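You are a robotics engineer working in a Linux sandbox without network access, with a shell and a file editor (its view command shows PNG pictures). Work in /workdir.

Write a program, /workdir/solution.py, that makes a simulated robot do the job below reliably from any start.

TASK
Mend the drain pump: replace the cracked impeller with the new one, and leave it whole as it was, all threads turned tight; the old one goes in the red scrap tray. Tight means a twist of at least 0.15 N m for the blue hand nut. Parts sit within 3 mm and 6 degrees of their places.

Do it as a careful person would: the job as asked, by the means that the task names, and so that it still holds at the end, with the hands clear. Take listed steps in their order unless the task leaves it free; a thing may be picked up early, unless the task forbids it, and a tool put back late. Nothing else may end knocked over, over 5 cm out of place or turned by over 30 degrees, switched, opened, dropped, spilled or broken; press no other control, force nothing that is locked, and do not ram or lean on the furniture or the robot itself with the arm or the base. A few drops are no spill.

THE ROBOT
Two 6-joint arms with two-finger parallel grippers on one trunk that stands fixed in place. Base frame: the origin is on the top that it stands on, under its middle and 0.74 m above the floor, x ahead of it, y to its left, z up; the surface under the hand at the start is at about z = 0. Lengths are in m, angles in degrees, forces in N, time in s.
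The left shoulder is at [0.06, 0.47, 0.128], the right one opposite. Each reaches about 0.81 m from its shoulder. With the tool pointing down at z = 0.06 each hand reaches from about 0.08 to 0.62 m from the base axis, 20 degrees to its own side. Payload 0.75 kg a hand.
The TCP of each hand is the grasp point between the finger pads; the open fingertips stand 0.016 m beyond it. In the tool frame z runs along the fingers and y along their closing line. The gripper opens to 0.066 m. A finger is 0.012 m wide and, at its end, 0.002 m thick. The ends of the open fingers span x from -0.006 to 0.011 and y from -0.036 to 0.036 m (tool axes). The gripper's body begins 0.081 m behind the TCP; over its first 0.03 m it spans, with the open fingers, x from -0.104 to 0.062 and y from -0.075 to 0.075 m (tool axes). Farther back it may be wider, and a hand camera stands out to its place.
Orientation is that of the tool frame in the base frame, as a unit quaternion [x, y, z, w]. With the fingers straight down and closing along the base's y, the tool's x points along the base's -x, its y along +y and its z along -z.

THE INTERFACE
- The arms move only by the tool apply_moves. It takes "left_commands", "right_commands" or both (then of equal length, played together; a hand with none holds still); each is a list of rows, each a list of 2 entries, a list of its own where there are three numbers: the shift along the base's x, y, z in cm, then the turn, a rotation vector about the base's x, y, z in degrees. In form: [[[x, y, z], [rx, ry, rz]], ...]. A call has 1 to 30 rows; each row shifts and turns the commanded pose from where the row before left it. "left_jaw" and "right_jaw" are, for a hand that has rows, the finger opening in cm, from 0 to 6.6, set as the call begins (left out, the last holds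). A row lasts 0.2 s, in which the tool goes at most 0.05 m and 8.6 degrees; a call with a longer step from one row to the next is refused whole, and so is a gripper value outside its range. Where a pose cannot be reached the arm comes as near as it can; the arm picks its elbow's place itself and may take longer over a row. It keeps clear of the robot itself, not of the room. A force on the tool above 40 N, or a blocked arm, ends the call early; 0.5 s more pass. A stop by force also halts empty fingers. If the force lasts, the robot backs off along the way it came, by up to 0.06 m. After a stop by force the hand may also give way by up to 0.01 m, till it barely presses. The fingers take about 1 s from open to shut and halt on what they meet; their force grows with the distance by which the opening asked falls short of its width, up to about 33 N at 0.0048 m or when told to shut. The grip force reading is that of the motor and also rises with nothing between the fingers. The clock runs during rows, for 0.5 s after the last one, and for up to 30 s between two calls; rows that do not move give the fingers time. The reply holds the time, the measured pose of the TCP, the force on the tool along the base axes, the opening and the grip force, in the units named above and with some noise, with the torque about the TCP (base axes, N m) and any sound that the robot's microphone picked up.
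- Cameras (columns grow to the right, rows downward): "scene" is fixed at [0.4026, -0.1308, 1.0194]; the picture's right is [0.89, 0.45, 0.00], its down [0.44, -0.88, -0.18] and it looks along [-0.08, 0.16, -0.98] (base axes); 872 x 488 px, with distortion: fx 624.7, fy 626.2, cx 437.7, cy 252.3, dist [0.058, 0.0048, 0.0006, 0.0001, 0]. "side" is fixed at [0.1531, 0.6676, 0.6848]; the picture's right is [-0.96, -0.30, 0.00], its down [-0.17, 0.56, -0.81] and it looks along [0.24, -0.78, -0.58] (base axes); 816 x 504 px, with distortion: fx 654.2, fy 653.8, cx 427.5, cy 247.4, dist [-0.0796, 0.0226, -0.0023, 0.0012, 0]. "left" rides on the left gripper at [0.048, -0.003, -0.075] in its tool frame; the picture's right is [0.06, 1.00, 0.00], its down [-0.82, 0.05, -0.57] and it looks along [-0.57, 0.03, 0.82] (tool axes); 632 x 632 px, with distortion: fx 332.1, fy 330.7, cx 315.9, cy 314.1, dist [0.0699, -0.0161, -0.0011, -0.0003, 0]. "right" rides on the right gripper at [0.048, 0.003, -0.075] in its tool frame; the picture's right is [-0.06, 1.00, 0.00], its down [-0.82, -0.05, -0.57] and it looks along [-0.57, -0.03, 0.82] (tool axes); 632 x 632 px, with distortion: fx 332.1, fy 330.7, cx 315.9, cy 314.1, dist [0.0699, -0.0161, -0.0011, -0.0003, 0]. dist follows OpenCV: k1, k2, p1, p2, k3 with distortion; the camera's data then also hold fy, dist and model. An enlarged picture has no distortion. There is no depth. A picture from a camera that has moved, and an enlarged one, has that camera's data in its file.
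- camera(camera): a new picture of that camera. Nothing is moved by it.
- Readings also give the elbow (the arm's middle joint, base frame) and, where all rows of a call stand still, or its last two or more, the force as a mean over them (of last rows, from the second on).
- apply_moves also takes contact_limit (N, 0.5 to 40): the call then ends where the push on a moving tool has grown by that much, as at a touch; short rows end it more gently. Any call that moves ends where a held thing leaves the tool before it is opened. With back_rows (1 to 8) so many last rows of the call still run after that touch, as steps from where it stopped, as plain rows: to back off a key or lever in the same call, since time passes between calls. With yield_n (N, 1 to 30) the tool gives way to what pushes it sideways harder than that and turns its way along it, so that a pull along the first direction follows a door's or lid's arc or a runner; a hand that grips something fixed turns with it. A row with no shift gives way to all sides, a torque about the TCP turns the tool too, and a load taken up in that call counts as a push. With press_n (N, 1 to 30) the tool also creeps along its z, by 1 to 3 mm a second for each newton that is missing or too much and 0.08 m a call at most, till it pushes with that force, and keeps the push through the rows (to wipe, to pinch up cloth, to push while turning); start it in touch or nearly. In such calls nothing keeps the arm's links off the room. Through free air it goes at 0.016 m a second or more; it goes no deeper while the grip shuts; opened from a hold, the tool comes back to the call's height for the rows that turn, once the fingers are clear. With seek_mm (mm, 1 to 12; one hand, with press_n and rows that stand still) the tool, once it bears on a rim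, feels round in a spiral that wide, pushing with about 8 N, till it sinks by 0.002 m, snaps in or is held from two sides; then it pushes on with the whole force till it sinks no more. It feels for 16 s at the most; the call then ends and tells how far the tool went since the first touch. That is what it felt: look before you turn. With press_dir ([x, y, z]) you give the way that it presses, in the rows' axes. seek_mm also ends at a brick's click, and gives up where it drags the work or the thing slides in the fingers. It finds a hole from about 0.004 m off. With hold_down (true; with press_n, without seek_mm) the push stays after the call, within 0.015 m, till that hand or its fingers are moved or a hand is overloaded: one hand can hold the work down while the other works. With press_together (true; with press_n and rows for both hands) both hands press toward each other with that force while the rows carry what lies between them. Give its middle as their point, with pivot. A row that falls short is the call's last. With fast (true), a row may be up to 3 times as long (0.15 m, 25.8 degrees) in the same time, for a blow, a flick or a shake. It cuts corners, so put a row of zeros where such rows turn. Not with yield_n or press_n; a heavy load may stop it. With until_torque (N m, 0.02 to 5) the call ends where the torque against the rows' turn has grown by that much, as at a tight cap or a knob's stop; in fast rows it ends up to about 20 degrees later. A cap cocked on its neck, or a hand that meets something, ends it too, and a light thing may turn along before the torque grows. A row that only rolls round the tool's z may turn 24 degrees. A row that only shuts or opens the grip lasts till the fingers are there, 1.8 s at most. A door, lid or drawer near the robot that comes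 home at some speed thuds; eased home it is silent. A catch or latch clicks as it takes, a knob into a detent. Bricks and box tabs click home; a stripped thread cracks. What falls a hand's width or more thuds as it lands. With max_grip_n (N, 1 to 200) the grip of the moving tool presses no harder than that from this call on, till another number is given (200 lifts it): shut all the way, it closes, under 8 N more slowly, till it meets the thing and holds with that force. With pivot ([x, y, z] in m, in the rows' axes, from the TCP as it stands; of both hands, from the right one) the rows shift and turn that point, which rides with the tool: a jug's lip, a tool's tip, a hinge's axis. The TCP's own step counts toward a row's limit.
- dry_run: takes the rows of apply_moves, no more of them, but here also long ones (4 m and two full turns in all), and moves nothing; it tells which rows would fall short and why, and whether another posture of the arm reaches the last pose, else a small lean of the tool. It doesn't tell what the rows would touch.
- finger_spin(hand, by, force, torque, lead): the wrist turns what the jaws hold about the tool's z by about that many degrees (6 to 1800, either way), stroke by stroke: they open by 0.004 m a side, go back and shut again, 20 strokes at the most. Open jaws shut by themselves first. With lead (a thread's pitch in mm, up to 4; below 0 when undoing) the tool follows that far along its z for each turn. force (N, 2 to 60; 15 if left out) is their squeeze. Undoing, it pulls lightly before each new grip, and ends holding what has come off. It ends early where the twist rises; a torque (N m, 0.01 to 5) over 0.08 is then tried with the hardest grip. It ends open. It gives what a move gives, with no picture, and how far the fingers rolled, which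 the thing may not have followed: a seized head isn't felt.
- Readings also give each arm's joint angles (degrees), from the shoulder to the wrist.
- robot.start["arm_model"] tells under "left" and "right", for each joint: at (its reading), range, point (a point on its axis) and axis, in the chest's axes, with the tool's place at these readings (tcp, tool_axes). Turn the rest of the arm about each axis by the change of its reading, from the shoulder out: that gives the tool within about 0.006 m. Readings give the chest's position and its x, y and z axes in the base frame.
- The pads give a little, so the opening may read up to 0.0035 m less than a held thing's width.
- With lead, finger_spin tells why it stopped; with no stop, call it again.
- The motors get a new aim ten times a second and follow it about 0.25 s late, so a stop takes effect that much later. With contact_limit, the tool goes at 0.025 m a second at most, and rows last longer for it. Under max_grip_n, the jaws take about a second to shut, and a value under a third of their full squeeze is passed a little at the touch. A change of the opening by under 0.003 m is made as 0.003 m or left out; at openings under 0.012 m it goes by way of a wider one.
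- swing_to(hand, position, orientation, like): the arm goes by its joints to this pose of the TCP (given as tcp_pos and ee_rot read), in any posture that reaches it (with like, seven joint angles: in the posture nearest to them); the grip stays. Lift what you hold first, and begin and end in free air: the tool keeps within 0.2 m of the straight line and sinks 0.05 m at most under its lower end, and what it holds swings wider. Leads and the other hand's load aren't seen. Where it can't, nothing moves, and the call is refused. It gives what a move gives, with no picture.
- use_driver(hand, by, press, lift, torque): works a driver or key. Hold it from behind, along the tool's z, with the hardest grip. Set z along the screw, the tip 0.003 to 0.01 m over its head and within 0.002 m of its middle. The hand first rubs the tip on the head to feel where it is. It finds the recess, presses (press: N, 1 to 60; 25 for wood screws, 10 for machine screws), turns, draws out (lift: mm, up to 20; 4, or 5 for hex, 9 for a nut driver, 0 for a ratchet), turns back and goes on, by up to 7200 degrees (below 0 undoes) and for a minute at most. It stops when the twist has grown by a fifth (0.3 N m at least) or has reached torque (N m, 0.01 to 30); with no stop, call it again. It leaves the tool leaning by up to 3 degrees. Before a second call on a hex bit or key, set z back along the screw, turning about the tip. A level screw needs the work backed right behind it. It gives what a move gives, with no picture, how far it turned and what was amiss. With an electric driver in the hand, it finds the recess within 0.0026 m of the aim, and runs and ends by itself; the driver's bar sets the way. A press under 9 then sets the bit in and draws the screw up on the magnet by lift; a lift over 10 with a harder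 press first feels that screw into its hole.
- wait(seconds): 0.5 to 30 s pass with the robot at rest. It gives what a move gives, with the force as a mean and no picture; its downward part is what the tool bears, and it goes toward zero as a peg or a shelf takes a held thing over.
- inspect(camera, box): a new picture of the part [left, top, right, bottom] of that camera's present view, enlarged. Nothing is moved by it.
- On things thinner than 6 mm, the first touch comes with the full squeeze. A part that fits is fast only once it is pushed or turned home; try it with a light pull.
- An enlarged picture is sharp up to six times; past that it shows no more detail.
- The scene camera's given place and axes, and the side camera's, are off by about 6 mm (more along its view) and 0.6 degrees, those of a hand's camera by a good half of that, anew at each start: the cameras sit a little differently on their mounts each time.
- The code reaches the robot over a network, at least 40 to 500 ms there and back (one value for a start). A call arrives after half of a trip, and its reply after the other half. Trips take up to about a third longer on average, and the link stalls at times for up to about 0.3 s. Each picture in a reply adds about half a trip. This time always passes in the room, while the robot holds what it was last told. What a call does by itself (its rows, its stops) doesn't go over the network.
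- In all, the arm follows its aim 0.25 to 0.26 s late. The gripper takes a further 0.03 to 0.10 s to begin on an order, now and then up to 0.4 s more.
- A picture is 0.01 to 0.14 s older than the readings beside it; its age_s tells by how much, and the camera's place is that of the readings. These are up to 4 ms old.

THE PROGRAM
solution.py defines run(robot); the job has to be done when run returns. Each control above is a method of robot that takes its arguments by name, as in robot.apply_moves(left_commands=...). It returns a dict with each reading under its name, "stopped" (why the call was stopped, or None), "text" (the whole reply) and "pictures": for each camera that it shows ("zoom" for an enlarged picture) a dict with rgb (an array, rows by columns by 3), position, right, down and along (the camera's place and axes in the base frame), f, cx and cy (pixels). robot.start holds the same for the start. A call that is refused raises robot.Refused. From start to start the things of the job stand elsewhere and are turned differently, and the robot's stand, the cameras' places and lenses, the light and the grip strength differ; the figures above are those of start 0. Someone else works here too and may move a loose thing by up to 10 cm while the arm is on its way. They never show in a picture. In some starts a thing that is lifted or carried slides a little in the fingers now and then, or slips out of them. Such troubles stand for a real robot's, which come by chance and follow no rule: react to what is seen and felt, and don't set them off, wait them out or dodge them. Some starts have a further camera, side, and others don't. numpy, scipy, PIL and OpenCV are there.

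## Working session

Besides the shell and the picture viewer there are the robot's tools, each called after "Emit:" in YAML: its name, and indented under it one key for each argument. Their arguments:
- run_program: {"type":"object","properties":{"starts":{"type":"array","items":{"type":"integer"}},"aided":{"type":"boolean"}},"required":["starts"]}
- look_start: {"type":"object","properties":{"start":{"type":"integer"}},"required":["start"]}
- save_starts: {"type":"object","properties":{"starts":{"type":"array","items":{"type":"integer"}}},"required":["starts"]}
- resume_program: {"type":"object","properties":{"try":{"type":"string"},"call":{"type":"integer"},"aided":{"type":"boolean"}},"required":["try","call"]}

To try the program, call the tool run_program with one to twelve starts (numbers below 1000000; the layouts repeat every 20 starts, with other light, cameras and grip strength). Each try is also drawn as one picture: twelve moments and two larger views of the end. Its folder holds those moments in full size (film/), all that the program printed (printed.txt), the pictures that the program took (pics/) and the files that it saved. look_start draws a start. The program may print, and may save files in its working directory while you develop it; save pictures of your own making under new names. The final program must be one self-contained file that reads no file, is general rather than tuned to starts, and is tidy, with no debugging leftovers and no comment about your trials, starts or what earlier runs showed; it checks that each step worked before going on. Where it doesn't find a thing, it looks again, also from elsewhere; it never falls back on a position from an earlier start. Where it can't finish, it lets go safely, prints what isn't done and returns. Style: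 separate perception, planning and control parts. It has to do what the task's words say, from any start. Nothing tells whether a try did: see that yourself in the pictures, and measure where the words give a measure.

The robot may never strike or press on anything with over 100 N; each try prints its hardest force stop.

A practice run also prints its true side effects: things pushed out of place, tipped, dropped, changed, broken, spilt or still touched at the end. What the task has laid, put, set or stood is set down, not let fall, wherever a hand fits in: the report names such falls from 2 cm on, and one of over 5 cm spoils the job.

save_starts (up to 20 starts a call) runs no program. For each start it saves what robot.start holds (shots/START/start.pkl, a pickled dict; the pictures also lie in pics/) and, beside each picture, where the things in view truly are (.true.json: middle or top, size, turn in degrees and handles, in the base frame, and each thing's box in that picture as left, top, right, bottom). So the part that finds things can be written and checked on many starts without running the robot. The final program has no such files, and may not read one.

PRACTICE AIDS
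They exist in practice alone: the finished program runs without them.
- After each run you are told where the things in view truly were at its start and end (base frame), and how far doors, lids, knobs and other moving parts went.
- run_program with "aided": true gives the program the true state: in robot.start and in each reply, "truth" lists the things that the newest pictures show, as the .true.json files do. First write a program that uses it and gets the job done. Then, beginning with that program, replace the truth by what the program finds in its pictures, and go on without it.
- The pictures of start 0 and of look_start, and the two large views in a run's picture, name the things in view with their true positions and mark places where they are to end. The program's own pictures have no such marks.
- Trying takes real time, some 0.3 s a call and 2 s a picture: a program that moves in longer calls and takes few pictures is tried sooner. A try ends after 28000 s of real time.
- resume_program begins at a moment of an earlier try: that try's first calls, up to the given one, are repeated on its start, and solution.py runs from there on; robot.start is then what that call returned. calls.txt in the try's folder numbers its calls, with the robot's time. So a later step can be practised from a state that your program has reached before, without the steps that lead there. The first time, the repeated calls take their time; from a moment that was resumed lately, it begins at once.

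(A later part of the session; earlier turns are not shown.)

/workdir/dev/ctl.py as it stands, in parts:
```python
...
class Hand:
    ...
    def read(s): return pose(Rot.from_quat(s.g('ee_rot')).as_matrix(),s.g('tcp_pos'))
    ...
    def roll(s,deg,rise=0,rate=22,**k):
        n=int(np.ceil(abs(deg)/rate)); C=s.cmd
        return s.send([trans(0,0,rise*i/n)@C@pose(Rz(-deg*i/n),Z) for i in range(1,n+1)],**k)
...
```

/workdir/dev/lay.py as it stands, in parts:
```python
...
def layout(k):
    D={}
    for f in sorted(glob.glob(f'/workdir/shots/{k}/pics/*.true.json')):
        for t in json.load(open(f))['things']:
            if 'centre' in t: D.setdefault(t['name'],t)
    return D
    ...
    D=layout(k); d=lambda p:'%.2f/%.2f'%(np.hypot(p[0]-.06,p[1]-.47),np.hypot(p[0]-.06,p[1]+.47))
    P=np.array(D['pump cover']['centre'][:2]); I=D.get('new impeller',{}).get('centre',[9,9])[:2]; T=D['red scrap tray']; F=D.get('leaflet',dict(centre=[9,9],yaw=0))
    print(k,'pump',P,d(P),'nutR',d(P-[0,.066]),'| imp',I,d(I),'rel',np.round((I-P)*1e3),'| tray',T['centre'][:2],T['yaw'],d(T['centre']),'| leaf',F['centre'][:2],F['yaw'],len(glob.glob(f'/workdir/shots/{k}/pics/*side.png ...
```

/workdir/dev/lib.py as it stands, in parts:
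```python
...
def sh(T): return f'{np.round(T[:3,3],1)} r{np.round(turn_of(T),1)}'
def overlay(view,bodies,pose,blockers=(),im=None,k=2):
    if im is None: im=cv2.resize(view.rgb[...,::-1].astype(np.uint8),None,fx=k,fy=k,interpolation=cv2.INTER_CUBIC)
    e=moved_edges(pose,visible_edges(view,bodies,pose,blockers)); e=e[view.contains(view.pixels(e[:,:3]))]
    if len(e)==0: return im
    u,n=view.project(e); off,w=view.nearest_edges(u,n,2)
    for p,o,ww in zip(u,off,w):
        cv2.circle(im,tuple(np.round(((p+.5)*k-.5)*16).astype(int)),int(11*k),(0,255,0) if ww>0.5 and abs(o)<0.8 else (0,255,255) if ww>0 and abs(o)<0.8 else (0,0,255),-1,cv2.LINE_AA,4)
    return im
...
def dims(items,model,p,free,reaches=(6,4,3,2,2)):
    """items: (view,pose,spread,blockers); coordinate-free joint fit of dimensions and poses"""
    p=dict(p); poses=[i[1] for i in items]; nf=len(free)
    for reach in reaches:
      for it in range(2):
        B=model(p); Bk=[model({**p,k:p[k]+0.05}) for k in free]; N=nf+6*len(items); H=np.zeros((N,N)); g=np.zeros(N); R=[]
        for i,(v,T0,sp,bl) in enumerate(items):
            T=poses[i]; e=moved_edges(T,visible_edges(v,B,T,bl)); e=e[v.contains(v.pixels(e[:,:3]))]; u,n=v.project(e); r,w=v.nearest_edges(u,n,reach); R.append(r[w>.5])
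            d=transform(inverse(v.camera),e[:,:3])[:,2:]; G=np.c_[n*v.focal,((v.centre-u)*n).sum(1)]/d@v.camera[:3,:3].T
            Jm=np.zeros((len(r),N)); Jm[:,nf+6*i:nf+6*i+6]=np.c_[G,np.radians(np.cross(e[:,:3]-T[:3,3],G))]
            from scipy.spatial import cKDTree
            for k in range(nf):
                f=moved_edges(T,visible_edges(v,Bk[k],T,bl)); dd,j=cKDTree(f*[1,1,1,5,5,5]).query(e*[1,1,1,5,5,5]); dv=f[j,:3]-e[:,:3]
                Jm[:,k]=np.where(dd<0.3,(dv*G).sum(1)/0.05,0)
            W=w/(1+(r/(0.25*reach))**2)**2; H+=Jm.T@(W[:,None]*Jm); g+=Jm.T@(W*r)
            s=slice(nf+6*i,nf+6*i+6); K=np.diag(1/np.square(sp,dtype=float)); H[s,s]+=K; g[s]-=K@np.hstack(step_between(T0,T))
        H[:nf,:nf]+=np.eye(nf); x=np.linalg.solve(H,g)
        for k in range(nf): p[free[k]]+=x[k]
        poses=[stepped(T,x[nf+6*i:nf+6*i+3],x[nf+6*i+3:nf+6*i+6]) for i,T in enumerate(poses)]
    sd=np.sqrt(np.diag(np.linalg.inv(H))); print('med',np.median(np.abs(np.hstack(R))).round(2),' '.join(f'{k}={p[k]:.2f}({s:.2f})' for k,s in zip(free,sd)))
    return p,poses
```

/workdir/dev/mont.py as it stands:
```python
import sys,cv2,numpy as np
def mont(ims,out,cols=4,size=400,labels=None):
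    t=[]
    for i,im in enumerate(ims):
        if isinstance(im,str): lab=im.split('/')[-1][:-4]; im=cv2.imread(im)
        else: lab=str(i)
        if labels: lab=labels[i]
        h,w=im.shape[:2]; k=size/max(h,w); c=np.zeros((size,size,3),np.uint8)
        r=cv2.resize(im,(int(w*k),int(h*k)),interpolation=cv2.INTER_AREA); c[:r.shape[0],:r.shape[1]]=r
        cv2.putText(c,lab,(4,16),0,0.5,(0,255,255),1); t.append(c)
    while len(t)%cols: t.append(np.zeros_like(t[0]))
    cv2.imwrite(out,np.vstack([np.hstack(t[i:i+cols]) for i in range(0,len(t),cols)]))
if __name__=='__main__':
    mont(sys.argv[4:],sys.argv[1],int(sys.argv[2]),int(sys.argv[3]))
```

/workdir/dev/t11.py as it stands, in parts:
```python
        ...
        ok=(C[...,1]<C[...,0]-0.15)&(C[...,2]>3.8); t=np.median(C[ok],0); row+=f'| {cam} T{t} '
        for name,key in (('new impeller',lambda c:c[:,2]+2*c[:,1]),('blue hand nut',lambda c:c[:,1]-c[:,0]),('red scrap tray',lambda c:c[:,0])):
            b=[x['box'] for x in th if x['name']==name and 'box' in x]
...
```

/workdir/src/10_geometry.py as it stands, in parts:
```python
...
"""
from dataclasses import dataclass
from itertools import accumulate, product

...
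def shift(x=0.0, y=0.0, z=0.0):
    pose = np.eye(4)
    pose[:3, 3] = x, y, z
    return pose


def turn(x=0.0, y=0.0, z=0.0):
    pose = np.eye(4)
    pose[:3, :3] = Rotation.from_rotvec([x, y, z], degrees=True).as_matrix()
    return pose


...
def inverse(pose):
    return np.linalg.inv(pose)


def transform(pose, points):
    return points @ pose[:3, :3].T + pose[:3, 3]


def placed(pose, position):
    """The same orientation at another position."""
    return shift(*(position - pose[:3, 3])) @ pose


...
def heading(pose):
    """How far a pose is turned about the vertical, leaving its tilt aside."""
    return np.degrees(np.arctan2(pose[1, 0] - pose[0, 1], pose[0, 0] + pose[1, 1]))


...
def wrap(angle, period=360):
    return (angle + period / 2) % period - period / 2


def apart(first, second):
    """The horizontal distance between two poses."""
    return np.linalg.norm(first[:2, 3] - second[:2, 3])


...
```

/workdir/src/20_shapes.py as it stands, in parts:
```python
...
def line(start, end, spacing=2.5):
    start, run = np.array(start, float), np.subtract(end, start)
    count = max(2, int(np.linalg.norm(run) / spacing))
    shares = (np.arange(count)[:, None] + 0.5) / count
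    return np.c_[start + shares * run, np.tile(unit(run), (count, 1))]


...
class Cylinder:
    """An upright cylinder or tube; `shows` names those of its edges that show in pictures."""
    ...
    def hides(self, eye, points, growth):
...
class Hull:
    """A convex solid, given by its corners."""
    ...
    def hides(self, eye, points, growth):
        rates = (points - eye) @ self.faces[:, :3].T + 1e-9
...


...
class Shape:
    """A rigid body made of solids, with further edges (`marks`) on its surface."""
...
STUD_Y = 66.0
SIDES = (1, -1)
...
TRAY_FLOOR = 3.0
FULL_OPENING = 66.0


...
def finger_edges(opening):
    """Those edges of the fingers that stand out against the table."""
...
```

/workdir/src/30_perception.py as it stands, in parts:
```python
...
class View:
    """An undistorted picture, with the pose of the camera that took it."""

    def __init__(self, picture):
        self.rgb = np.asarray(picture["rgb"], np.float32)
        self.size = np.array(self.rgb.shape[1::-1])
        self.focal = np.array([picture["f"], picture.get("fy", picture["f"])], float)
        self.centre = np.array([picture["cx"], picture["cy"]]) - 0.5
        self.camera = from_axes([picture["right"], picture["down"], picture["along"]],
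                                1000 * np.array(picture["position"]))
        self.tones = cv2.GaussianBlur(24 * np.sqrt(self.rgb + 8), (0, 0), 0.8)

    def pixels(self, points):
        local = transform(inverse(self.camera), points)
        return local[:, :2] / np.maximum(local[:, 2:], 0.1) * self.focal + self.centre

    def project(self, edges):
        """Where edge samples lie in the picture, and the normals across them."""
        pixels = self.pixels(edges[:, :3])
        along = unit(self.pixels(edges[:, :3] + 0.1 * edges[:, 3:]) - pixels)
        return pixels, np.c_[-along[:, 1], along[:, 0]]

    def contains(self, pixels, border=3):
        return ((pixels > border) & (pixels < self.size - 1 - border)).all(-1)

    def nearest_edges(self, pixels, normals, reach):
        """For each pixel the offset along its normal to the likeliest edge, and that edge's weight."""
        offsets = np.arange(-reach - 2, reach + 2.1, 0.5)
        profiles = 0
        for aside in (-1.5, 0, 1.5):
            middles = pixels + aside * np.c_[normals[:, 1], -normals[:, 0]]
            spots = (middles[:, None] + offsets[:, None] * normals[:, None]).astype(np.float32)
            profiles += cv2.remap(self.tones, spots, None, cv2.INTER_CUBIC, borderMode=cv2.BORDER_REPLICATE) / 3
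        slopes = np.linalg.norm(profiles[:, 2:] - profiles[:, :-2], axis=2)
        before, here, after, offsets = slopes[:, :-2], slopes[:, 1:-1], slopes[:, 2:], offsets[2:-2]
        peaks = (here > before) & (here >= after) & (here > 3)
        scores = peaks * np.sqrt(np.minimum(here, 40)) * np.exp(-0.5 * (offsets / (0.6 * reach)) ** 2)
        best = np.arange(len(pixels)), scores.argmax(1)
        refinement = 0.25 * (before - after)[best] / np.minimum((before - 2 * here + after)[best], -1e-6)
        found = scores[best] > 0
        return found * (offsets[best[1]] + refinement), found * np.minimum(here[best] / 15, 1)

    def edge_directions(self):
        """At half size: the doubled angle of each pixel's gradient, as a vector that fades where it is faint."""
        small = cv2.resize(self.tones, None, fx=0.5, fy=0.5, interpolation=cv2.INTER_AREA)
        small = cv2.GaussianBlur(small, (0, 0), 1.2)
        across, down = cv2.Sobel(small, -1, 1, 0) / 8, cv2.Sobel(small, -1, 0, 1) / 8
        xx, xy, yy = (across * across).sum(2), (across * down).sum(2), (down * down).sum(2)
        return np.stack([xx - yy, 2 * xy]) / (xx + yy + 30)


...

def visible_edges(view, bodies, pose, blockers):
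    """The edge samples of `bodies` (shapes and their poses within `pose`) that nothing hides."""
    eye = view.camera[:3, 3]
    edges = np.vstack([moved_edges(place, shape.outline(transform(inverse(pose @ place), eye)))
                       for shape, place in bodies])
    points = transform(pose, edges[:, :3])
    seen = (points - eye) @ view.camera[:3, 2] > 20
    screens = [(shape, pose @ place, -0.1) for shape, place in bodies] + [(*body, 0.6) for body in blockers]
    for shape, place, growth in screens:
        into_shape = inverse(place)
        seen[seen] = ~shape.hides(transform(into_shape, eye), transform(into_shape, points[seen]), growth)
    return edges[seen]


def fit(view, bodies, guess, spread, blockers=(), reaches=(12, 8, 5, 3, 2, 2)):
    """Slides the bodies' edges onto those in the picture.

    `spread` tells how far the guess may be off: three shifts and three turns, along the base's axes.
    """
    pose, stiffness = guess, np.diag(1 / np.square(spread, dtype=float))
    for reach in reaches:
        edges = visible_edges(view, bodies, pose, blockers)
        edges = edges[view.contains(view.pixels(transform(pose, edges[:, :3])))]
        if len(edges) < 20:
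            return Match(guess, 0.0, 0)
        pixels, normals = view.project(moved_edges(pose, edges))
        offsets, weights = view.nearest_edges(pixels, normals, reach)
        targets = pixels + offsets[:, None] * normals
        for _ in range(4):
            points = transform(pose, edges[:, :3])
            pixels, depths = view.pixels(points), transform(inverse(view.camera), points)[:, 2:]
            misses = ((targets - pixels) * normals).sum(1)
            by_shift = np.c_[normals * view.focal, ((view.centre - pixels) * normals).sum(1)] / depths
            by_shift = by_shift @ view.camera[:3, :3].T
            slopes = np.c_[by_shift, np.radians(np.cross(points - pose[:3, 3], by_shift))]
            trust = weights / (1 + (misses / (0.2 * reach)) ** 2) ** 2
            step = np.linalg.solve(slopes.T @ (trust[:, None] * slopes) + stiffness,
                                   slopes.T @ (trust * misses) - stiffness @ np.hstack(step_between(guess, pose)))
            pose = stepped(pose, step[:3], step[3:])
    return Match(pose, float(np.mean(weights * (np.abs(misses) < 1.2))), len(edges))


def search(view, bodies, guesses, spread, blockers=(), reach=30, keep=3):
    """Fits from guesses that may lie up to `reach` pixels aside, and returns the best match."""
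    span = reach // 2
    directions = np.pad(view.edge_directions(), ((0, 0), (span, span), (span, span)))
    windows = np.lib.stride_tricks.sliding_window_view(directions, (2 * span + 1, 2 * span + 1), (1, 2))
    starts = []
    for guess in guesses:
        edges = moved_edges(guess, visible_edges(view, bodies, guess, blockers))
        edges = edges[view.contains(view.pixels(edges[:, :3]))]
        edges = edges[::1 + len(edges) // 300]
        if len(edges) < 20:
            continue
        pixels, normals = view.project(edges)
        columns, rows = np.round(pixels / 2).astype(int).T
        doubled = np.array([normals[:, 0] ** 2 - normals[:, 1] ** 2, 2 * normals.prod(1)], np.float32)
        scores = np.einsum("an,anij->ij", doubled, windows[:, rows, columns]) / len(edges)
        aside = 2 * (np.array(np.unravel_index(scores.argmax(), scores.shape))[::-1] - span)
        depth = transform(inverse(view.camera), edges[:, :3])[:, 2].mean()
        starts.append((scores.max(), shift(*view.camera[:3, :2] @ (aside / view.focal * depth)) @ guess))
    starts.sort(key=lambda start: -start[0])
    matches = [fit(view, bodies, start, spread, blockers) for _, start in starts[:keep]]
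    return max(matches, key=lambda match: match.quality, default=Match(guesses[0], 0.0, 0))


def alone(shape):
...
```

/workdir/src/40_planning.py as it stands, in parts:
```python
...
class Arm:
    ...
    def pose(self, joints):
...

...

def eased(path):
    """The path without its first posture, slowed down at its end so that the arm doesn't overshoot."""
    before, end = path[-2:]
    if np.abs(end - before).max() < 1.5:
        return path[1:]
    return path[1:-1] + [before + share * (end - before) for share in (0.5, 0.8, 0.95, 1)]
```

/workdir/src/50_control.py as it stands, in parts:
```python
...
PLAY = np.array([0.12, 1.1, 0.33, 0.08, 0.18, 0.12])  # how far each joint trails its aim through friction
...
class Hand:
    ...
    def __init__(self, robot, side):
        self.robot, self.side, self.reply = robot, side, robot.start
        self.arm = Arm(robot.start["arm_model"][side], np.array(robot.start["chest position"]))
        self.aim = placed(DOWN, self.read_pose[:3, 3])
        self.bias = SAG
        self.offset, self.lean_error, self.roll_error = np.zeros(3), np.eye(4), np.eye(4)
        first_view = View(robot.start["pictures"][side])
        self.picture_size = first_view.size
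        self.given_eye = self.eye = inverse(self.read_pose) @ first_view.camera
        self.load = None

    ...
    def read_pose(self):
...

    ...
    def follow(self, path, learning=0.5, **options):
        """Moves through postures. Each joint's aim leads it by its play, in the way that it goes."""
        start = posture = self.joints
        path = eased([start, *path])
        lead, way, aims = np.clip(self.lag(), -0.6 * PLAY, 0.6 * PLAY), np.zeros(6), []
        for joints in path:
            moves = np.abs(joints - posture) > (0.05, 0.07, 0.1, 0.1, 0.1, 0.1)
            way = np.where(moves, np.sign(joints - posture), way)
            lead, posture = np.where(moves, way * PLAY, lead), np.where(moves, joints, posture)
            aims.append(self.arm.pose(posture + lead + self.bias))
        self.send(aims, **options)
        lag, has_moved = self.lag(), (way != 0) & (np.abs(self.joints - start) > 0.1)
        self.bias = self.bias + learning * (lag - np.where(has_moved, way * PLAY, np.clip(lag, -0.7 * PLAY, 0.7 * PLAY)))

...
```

```bash
cd /workdir; python3 - <<'E'
p='src/50_control.py'; s=open(p).read()
s=s.replace('''        path = eased([start, *path])
''','')
s=s.replace('self.aim = placed(DOWN, self.read_pose[:3, 3])','self.aim = placed(DOWN, self.arm.pose(self.joints - (0, PLAY[1], 0, 0, 0, 0))[:3, 3])')
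open(p,'w').write(s)
p='src/40_planning.py'; s=open(p).read()
s=s[:s.index('\n\ndef eased')]
open(p,'w').write(s)
E
cat >> dev/lib.py <<'E'
def rest(k): return pickle.load(open(glob.glob(f'/workdir/runs/01[45]_start{k}/rest.pkl')[0],'rb'))
def bgr(v): return np.clip(v.rgb[...,::-1],0,255).astype(np.uint8).copy()
def wide(ims,out,cols,w):
    t=[cv2.resize(i,(w,int(w*ims[0].shape[0]/ims[0].shape[1])),interpolation=cv2.INTER_AREA) for i in ims]
    for k,i in enumerate(t): cv2.putText(i,str(k),(4,16),0,0.5,(0,255,255),1)
    while len(t)%cols: t.append(0*t[0])
    cv2.imwrite(out,np.vstack([np.hstack(t[i:i+cols]) for i in range(0,len(t),cols)]))
E
cd dev; python3 - <<'E'
from lib import *
wide([bgr(View(rest(k)['scene'])) for k in range(20)],'/workdir/v/m.png',4,490)
out=[]
for k in range(20):
  D=rest(k)
  for s in ('left','right'):
    v=View(D[s]); tool=v.camera@inverse(D[s+'_eye'])
    m=search(v,alone(finger_edges(D[s+'_w'])),[tool],(5,5,5,1,1,1),reach=30)
    d=inverse(tool)@m.pose; print(k,s,round(m.quality,2),m.samples,sh(d))
    if k<10 and s=='left': out.append(overlay(v,alone(finger_edges(D[s+'_w'])),m.pose))
wide(out,'/workdir/v/m2.png',5,390)
E
```

```text
0 left 1.0 174 [ 2.4 -1.2 -4.6] r[0.  0.1 0.1]
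0 right 1.0 174 [-0.7 -1.8  2.8] r[0.  0.4 0. ]
1 left 0.9 174 [-1.4 -3.8 -2.2] r[-0.9  0.4 -1.7]
1 right 0.99 174 [ 3.  -3.5 -0.5] r[-0.6 -0.1 -0. ]
2 left 1.0 174 [-1.9 -4.3  0.4] r[ 0.2 -0.4  0.5]
2 right 1.0 174 [ 0.8 -0.8 -1. ] r[-0.1 -0.1 -0.1]
3 left 1.0 174 [-2.5  0.1 -3.1] r[-0.1 -0.6  0. ]
3 right 1.0 174 [-2.1  0.4  6.2] r[ 0.   0.1 -0.4]
4 left 0.9 174 [-2.1 -4.3 -2.6] r[-0.4 -0.3 -1.9]
4 right 1.0 174 [-1.9 -2.4  2.7] r[-0.1  0.3 -0.4]
5 left 1.0 174 [ 2.8  1.3 -0.3] r[ 0.4 -0.1  0.4]
5 right 0.99 174 [ 1.2  1.1 -7.4] r[-0.5 -0.3 -0. ]
6 left 1.0 174 [-3.7 -1.7  2.6] r[ 0.4 -0.5  0.3]
6 right 1.0 174 [-2.4 -0.1  0.2] r[-0.2 -0.7 -0.3]
7 left 1.0 174 [-3.2  0.2  3.9] r[ 0.5 -0.5  0.4]
7 right 1.0 174 [ 0.6 -1.1 -0.1] r[-0.1 -0.3 -0.3]
8 left 1.0 174 [0.8 0.1 2.9] r[ 0.3 -0.3 -0.4]
8 right 1.0 174 [-3.1 -2.5  1.3] r[ 0.  -0.1 -0.2]
9 left 1.0 174 [-0.3  1.3  1.2] r[-0.1 -0.5  0.1]
9 right 1.0 174 [-0.5 -4.3  6.8] r[-0.2 -0.2 -0.5]
10 left 1.0 174 [-0.1  0.6  1.7] r[-0.3 -0.4  0.2]
10 right 1.0 174 [ 2.1 -1.8 -3.6] r[-0.4  0.  -0.4]
11 left 1.0 174 [ 2.3 -0.3  2.5] r[ 0.1 -0.2 -0. ]
11 right 1.0 174 [-1.3 -0.9 -0.4] r[-0.5 -0.2 -0.3]
12 left 1.0 174 [ 2.6 -3.1  0.2] r[ 0.2 -0.3 -0.1]
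12 right 1.0 174 [-0.7  2.  -1.6] r[-0.3 -0.6 -0.1]
13 left 1.0 174 [ 2.3  0.5 -1.6] r[-0.2 -0.1  0.3]
13 right 0.91 173 [-1.9 -7.  -4.1] r[-0.9  0.2 -2.2]
14 left 1.0 174 [-0.1 -1.6  3.5] r[-0.  -0.2  0.8]
14 right 1.0 174 [-0.5 -0.2 -5.4] r[-0.2 -0.3 -0.1]
15 left 0.71 174 [ 3.8 -1.8 -2.4] r[-0.2 -0.2 -0.3]
15 right 0.99 174 [-2.4 -3.   1.4] r[-0.2  0.1 -0.1]
16 left 1.0 174 [-0.3  2.7  2.2] r[-0.2 -0.   0.4]
16 right 0.98 174 [ 3.7  0.9 -3.1] r[-0.7 -0.  -0.1]
17 left 1.0 174 [1.9 0.6 1.9] r[ 0.3 -0.  -0.1]
17 right 1.0 174 [ 0.5  2.  -4.4] r[-0.4 -0.3 -0.4]
18 left 1.0 174 [ 0.   3.1 -2.9] r[ 0.2 -0.3 -0. ]
18 right 1.0 174 [-0.7 -0.4 -2.8] r[-0.3 -0.   0.2]
19 left 0.99 174 [-1.6 -1.1  2.2] r[-0.3 -0.2 -0.2]
19 right 1.0 174 [-4.   1.3 -0.7] r[-0.1  0.3 -0.5]
```

View /workdir/v/m.png

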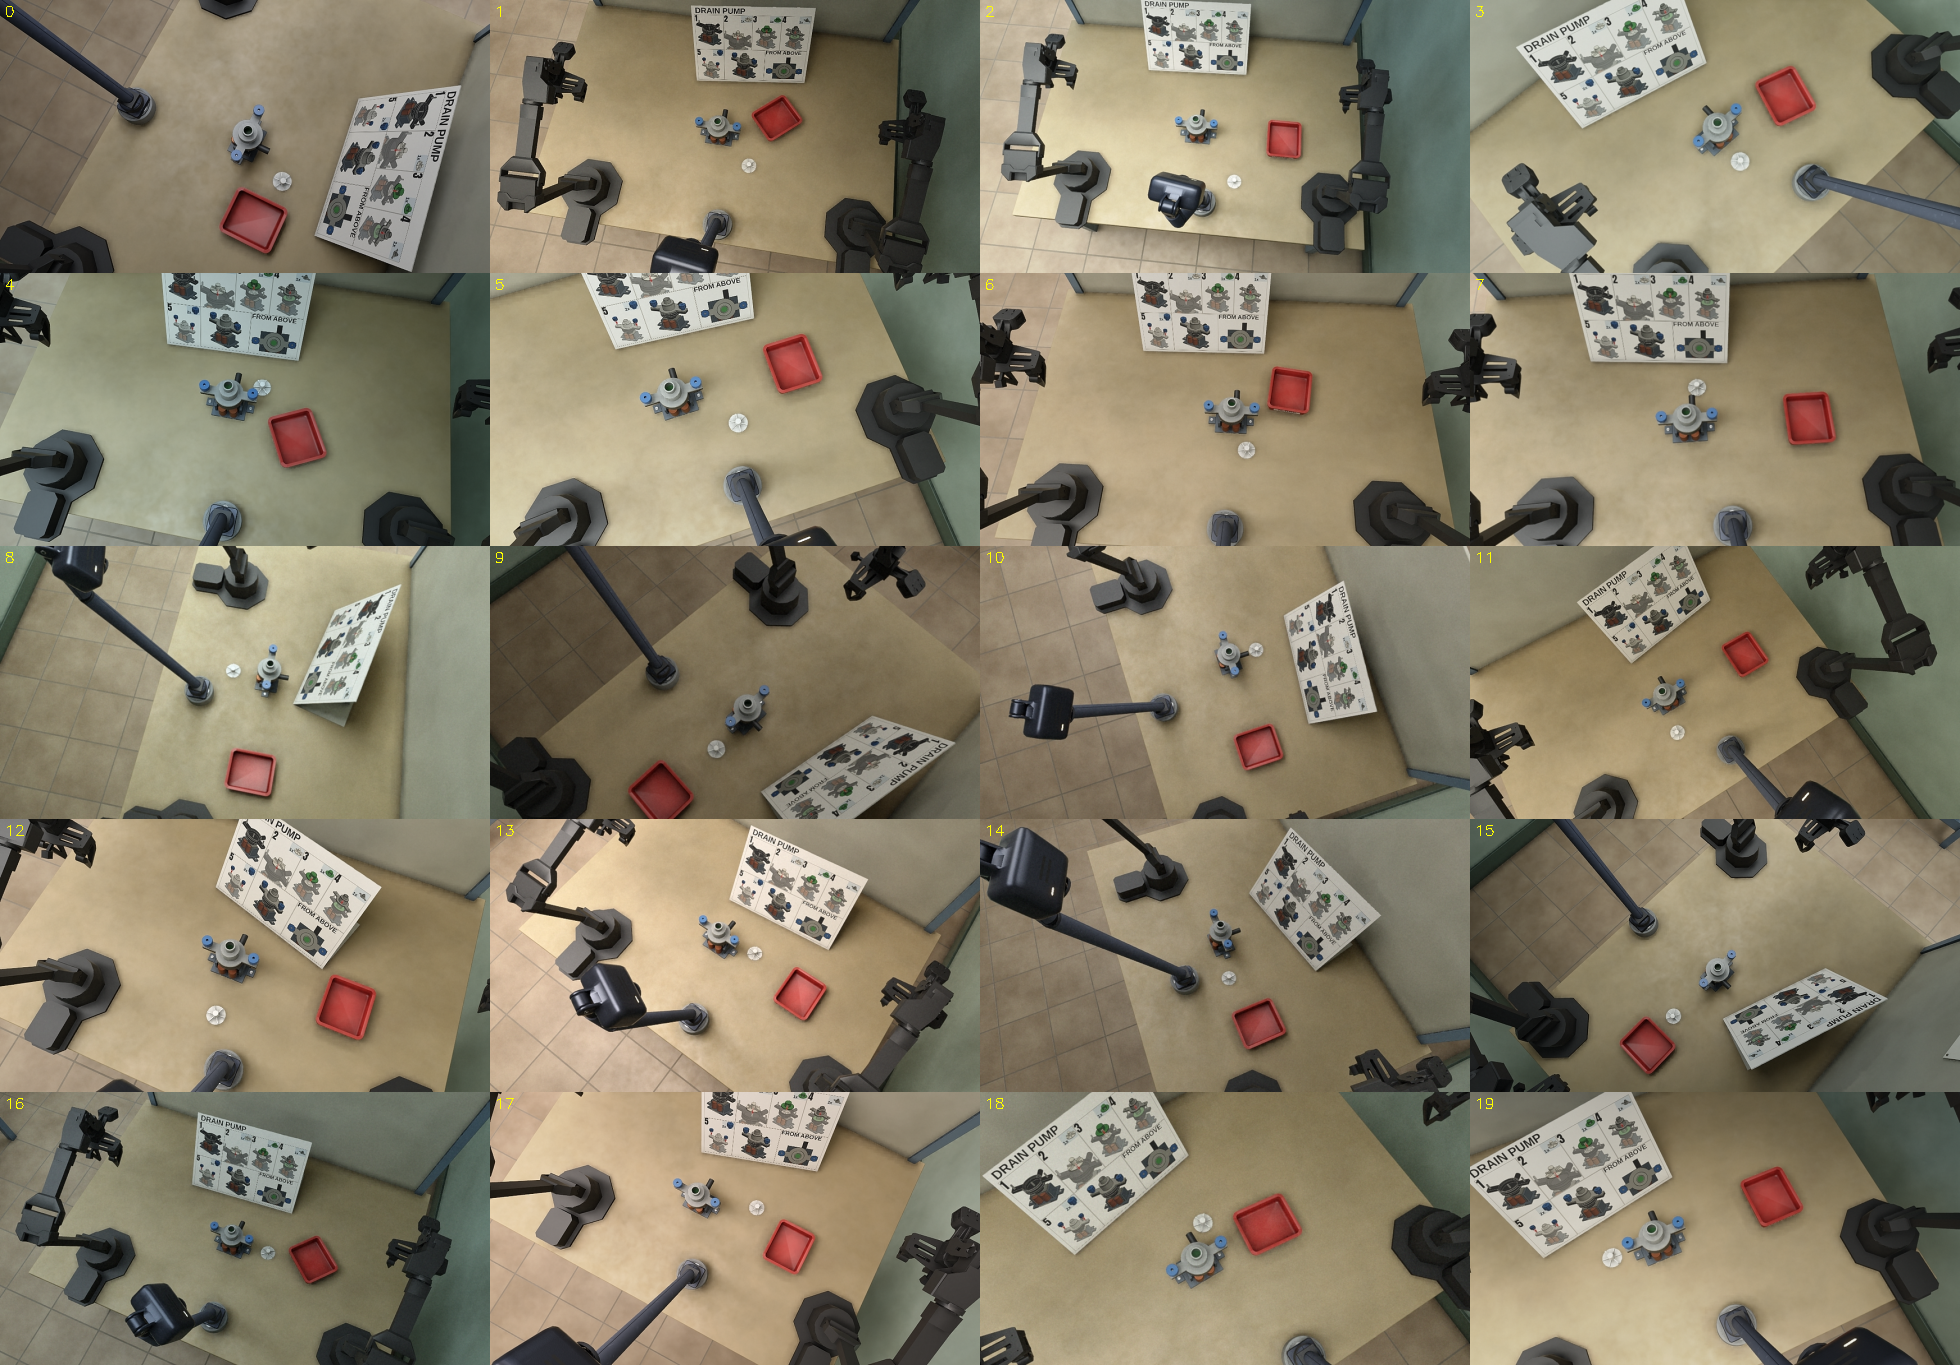

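View /workdir/v/m2.png

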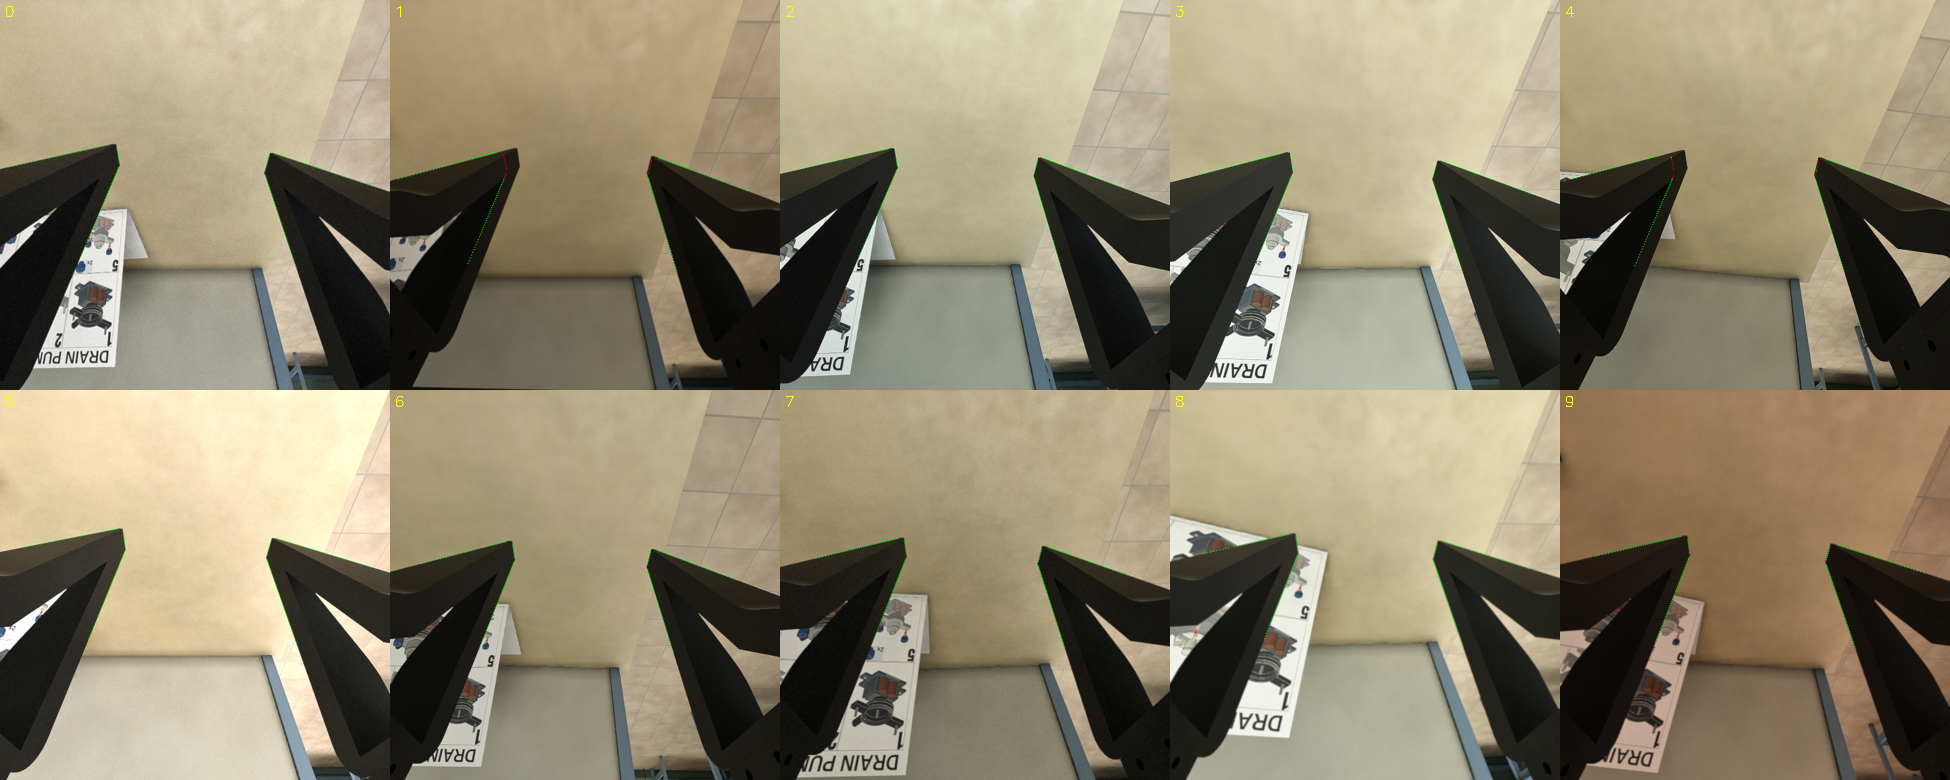

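```bash
cd /workdir; python3 - <<'E'
p='src/30_perception.py'; s=open(p).read()
s=s.replace('''    """An undistorted picture, with the pose of the camera that took it."""
''','''    """An undistorted picture, with the pose of its camera and the bodies (`screens`) known to stand in it."""
''')
s=s.replace('''(0, 0), 0.8)

    def pixels''','''(0, 0), 0.8)
        self.screens, self.gate = [], np.ones(self.rgb.shape[:2], np.float32)

    @cached_property
    def tints(self):
        """How much redder, bluer and lighter than the table each pixel is, as logarithms."""
        logs = np.log(cv2.GaussianBlur(self.rgb, (0, 0), 1) + 4)
        tints = np.dstack([logs[..., 0] - logs[..., 1], logs[..., 2] - logs[..., 1], logs.mean(2)])
        beige = tints[(tints[..., 1] < tints[..., 0] - 0.15) & (tints[..., 2] > 3.8)]
        return np.moveaxis(tints - np.median(np.vstack([beige[::7], [(0.09, -0.22, 5)]]), 0), 2, 0)

    def mask(self, colour):
        return colour(*self.tints).astype(np.float32)

    def only(self, colour):
        """The same view, in which only those edges count that touch this colour."""
        view = copy(self)
        view.gate = cv2.dilate(self.mask(colour), np.ones((7, 7)))
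        view.tints = self.tints
        return view

    def behind(self, *bodies):
        """The same view, with further bodies standing in it."""
        view = copy(self)
        view.screens = [*self.screens, *bodies]
        return view

    def pixels''')
s=s.replace('''        for aside in (-1.5, 0, 1.5):''','''        for aside in (-1.5, 1.5, 0):''')
s=s.replace('''        peaks = (here > before) & (here >= after) & (here > 3)''','''        allowed = cv2.remap(self.gate, spots, None, cv2.INTER_NEAREST)[:, 2:-2]
        peaks = allowed * (here > before) * (here >= after) * (here > 3)''')
s=s.replace("return np.stack([xx - yy, 2 * xy]) / (xx + yy + 30)","return np.stack([xx - yy, 2 * xy]) / (xx + yy + 30) * cv2.resize(self.gate, xx.shape[::-1])")
s=s.replace("def visible_edges(view, bodies, pose, blockers):","def visible_edges(view, bodies, pose):").replace("for body in blockers]","for body in view.screens]")
s=s.replace("seen = (points - eye) @ view.camera[:3, 2] > 20","seen = ((points - eye) @ view.camera[:3, 2] > 20) & view.contains(view.pixels(points))")
s=s.replace("spread, blockers=(), reaches","spread, reaches").replace("spread, blockers=(), reach=30","spread, reach=30").replace(", pose, blockers)",", pose)").replace("guess, blockers)","guess)").replace("start, spread, blockers)","start, spread)")
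s=s.replace("        edges = edges[view.contains(view.pixels(transform(pose, edges[:, :3])))]\n","").replace("        edges = edges[view.contains(view.pixels(edges[:, :3]))]\n","")
open(p,'w').write(s)
p='src/10_geometry.py'; s=open(p).read()
s=s.replace("from dataclasses import dataclass\n","from copy import copy\nfrom dataclasses import dataclass\nfrom functools import cached_property\n").replace("accumulate, product","accumulate, combinations, product")
open(p,'w').write(s)
p='src/20_shapes.py'; s=open(p).read()
s=s.replace('''FULL_OPENING = 66.0
''','''TRUNK = (Shape(Cylinder(60, 0, 60, shows=""), Cylinder(35, 60, 600, shows="")), shift(x=-30))
FULL_OPENING = 66.0


def easel(width):
    """The leaflet's stand, with its front edge along y."""
    profile = [(-8, 0), (200, 0), (200, 275), (85, 275)]
    return Shape(Hull([(x, side * width / 2, z) for x, z in profile for side in SIDES]))
''')
open(p,'w').write(s)
p='dev/lib.py'; s=open(p).read()
s=s.replace("visible_edges(view,bodies,pose,blockers)","visible_edges(view.behind(*blockers),bodies,pose)").replace("visible_edges(v,B,T,bl)","visible_edges(v,B,T)").replace("visible_edges(v,Bk[k],T,bl)","visible_edges(v,Bk[k],T)")
open(p,'w').write(s)
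E
cat > src/32_finding.py <<'E'
# ======================================================================================
# Perception: finding things by their colour
# ======================================================================================

GRID_STEP = 2.0
GRID = np.stack(np.meshgrid(np.arange(-60, 760, GRID_STEP), np.arange(-600, 600, GRID_STEP), 0.0, indexing="ij"), -1)[:, :, 0]


def is_table(red, blue, light):
    return (np.abs(blue - red) < 0.15) & (np.abs(red) < 0.1) & (light > -0.7)


def is_blue(red, blue, light):
    return (blue - red > 0.7) & (blue > 0.3) & (light > -1.3)


def is_green(red, blue, light):
    return (red < -0.25) & (blue < 0.15) & (light > -1.5)


def is_red(red, blue, light):
    return (red > 0.4) & (blue > -0.05) & (light > -1.8)


def is_brown(red, blue, light):
    return (red > 0.07) & (blue < 0.03) & (light > -2)


def is_grey(red, blue, light):
    return (blue - red > 0.15) & (blue - red < 0.5) & (light > -0.5)


def is_white(red, blue, light):
    return (blue - red > 0.12) & (blue - red < 0.5) & (light > -0.05)


def from_above(view, colour, height=0.0):
    """Where a colour shows on a level plane, as a map on the GRID."""
    pixels = view.pixels((GRID + (0, 0, height)).reshape(-1, 3)).reshape(*GRID.shape[:2], 2)
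    return cv2.remap(view.mask(colour), pixels.astype(np.float32), None, cv2.INTER_LINEAR)


def mean_within(plan, radius, inner=0.0):
    """The mean of a map over a disc, or over a ring, round each of its cells."""
    offsets = GRID_STEP * np.arange(-int(radius / GRID_STEP), int(radius / GRID_STEP) + 1)
    distances = np.hypot(*np.meshgrid(offsets, offsets))
    kernel = ((distances <= radius) & (distances >= inner)).astype(np.float32)
    return cv2.filter2D(plan, -1, kernel / kernel.sum(), borderType=cv2.BORDER_CONSTANT)


def patches(view, colour, radius, height, count=6):
    """The places of round patches of a colour on a level plane, the clearest first."""
    plan = from_above(view, colour, height)
    scores, places = mean_within(plan, radius) - mean_within(plan, radius + 14, radius + 4), []
    while len(places) < count and scores.max() > 0.25:
        place = GRID[np.unravel_index(scores.argmax(), scores.shape)]
        places.append(shift(*place))
        scores[np.linalg.norm(GRID - place, axis=2) < 1.5 * radius] = 0
    return places


def pump_guesses(view):
    """Poses at which two blue patches lie as far apart as the pump's nuts."""
    guesses = []
    for first, second in combinations(patches(view, is_blue, 13, 122, count=10), 2):
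        if abs(apart(first, second) - 2 * STUD_Y) < 12:
            across = second[:2, 3] - first[:2, 3]
            angle = np.degrees(np.arctan2(across[1], across[0])) + 90
            guesses.append(shift(*(first + second)[:3, 3] / 2) @ turn(z=wrap(angle, 180)))
    return guesses


def find_tray(view):
    """The tray's pose, from the largest red patch, or None."""
    plan = (from_above(view, is_red, 28) > 0.5).astype(np.uint8)
    outlines = cv2.findContours(plan, cv2.RETR_EXTERNAL, cv2.CHAIN_APPROX_SIMPLE)[0]
    outline = max(outlines, key=cv2.contourArea, default=None)
    if outline is None or cv2.contourArea(outline) * GRID_STEP ** 2 < 8000:
        return None
    (column, row), (width, height), angle = cv2.minAreaRect(outline)
    return shift(*GRID[round(row), round(column)]) @ turn(z=90 * (width > height) - angle)


def find_leaflet(view):
    """The leaflet as a body, from the nearest long line at which the table gives way to paper, or None."""
    paper, table = from_above(view, is_white) > 0.5, from_above(view, is_table) > 0.5
    front = paper & ~np.roll(paper, 2, 0) & np.roll(table, 6, 0) & (GRID[..., 0] > 300)
    lines = cv2.HoughLinesP(front.astype(np.uint8), 1, np.pi / 360, 60, minLineLength=100, maxLineGap=30)
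    if lines is None:
        return None
    ends = [GRID[[line[1], line[3]], [line[0], line[2]]] for line in lines.reshape(-1, 4)]
    start, end = min(ends, key=lambda pair: pair[:, 0].mean() - 0.3 * np.ptp(pair[:, 1]))
    angle = wrap(np.degrees(np.arctan2(*(end - start)[1::-1])) + 90, 180)
    return easel(np.linalg.norm(end - start) + 50), shift(*(start + end) / 2) @ turn(z=angle)
E
cd dev; cat > t20.py <<'E'
from lib import *; from lay import layout
out=[]
for k in range(20):
    v=View(rest(k)['scene']); L=layout(k); P=np.array(L['pump cover']['centre'][:2])*1e3; I=np.array(L['new impeller']['centre'][:2])*1e3; T=L['red scrap tray']; F=L.get('leaflet')
    g=pump_guesses(v); t=find_tray(v); lf=find_leaflet(v); im=patches(v,is_white,26,5)
    im=[p for p in im if not lf[0].hides(transform(inverse(lf[1]),v.camera[:3,3]),transform(inverse(lf[1]),p[None,:3,3]),5)[0]]
    print(k,'pump',[(*(p[:2,3]-P).round(),round(heading(p))) for p in g],'imp',[tuple((p[:2,3]-I).round()) for p in im[:3]],'tray',(t[:2,3]-np.array(T['centre'][:2])*1e3).round(),round(wrap(heading(t)-T['yaw']-90,180)),'leaf',lf[1][:2,3],round(heading(lf[1])),np.ptp(lf[0].corners[:,1]).round(),F and ((np.array(F['centre'][:2])*1e3-96*np.array([np.cos(np.radians(F['yaw']+90)),np.sin(np.radians(F['yaw']+90))])).round(),F['yaw']+90))
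    m=np.zeros((*GRID.shape[:2],3),np.uint8)
    for c,col in ((is_table,(60,90,110)),(is_grey,(140,140,140)),(is_white,(255,255,255)),(is_brown,(0,120,255)),(is_red,(0,0,255)),(is_blue,(255,80,0)),(is_green,(0,255,0))): m[from_above(v,c)>.5]=col
    out.append(m[::-1,::-1].copy())
wide(out,'/workdir/v/m.png',5,380)
E
python3 t20.py | sed 's/np.float64//g'
```

```text
0 pump [((292.0), (99.0), -5)] imp [((-8.0), (-9.0))] tray [ -3. -10.] 1 leaf [586.  97.] 7 471.0 None
1 pump [((0.0), (-22.0), 0), ((244.0), (-106.0), -18), ((261.0), (-50.0), -8)] imp [((3.0), (-21.0))] tray [  1. -21.] 0 leaf [565. -53.] 7 459.0 None
2 pump [((6.0), (-2.0), 0), ((327.0), (91.0), -15)] imp [((7.0), (-1.0)), ((-55.0), (219.0)), ((229.0), (199.0))] tray [ 8. -2.] 0 leaf [579.  91.] 2 468.0 (array([564.,  91.]), 2.0)
3 pump [((-4.0), (-7.0), 0), ((279.0), (110.0), -27), ((247.0), (62.0), -36)] imp [((-5.0), (-7.0)), ((113.0), (-3.0))] tray [-4. -8.] 0 leaf [515. 168.] -13 469.0 (array([517., 178.]), -12.0)
4 pump [((-2.0), (1.0), 0), ((212.0), (81.0), -14)] imp [((0.0), (-1.0)), ((-438.0), (207.0)), ((-40.0), (125.0))] tray [-1.  0.] -1 leaf [510.  80.] 2 470.0 (array([508.,  80.]), 3.0)
5 pump [((-5.0), (-9.0), 1), ((231.0), (-40.0), -20), ((205.0), (-94.0), -32)] imp [((-3.0), (-9.0)), ((135.0), (167.0))] tray [ -4. -12.] 0 leaf [473.  14.] -5 463.0 (array([475.,  22.]), -5.0)
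6 pump [((-17.0), (-12.0), -1), ((265.0), (143.0), -16)] imp [((-17.0), (-10.0)), ((117.0), (64.0))] tray [-17. -14.] 0 leaf [569.  92.] 1 466.0 (array([581., 109.]), 2.0)
7 pump [((0.0), (-3.0), 0), ((263.0), (126.0), -21)] imp [((1.0), (-4.0)), ((-95.0), (56.0))] tray [ 0. -6.] 0 leaf [506. 179.] -5 470.0 (array([500., 185.]), -5.0)
8 pump [] imp [((6.0), (14.0)), ((110.0), (44.0))] tray [ 6. 12.] 0 leaf [398. 243.] -15 479.0 (array([387., 223.]), -14.0)
9 pump [((-5.0), (5.0), -1)] imp [((-6.0), (5.0)), ((-24.0), (197.0))] tray [-8.  4.] 0 leaf [510. 184.] -11 474.0 (array([513., 177.]), -11.0)
10 pump [((-7.0), (-5.0), 1)] imp [((-9.0), (-6.0))] tray [-8. -4.] 0 leaf [502. -16.] -7 465.0 (array([510., -11.]), -7.0)
11 pump [((6.0), (0.0), 0), ((280.0), (-89.0), -5), ((266.0), (-142.0), -17)] imp [((7.0), (1.0))] tray [ 6. -2.] 0 leaf [536. -50.] 10 469.0 (array([526., -49.]), 11.0)
12 pump [((-10.0), (2.0), 0), ((50.0), (-94.0), 63), ((199.0), (-17.0), -31)] imp [((-9.0), (3.0))] tray [-8.  0.] 0 leaf [429.  56.] -19 468.0 (array([435.,  51.]), -18.0)
13 pump [((-3.0), (3.0), 1), ((219.0), (-74.0), -9)] imp [((-2.0), (4.0)), ((-20.0), (184.0))] tray [0. 4.] 0 leaf [472. -23.] 6 462.0 (array([469., -28.]), 5.0)
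14 pump [((-7.0), (-3.0), 1), ((258.0), (10.0), -2)] imp [((-8.0), (-1.0)), ((16.0), (199.0))] tray [-8.  0.] 0 leaf [415.  59.] 12 466.0 (array([418.,  61.]), 12.0)
15 pump [] imp [((-8.0), (-8.0))] tray [ -8. -10.] 0 leaf [524. 138.] -20 473.0 (array([527., 145.]), -20.0)
16 pump [((-1.0), (1.0), -1), ((230.0), (97.0), -12)] imp [((-1.0), (3.0))] tray [1. 3.] 0 leaf [478. 100.] 4 467.0 (array([474.,  98.]), 4.0)
17 pump [((-12.0), (7.0), 0), ((238.0), (-47.0), 2), ((235.0), (-105.0), -6)] imp [((-15.0), (6.0))] tray [-14.   4.] 0 leaf [449.  -8.] 18 471.0 (array([458., -14.]), 18.0)
18 pump [((-1.0), (16.0), -1), ((276.0), (140.0), -4), ((266.0), (83.0), -14)] imp [((-3.0), (18.0)), ((-81.0), (108.0))] tray [-2. 17.] -1 leaf [585. 180.] 13 469.0 (array([581., 165.]), 14.0)
19 pump [((-5.0), (10.0), -1), ((65.0), (56.0), 74), ((164.0), (165.0), -5), ((153.0), (105.0), -15)] imp [((-5.0), (12.0)), ((5.0), (-90.0))] tray [-4.  6.] 0 leaf [420. 208.] 11 474.0 (array([419., 194.]), 12.0)
```

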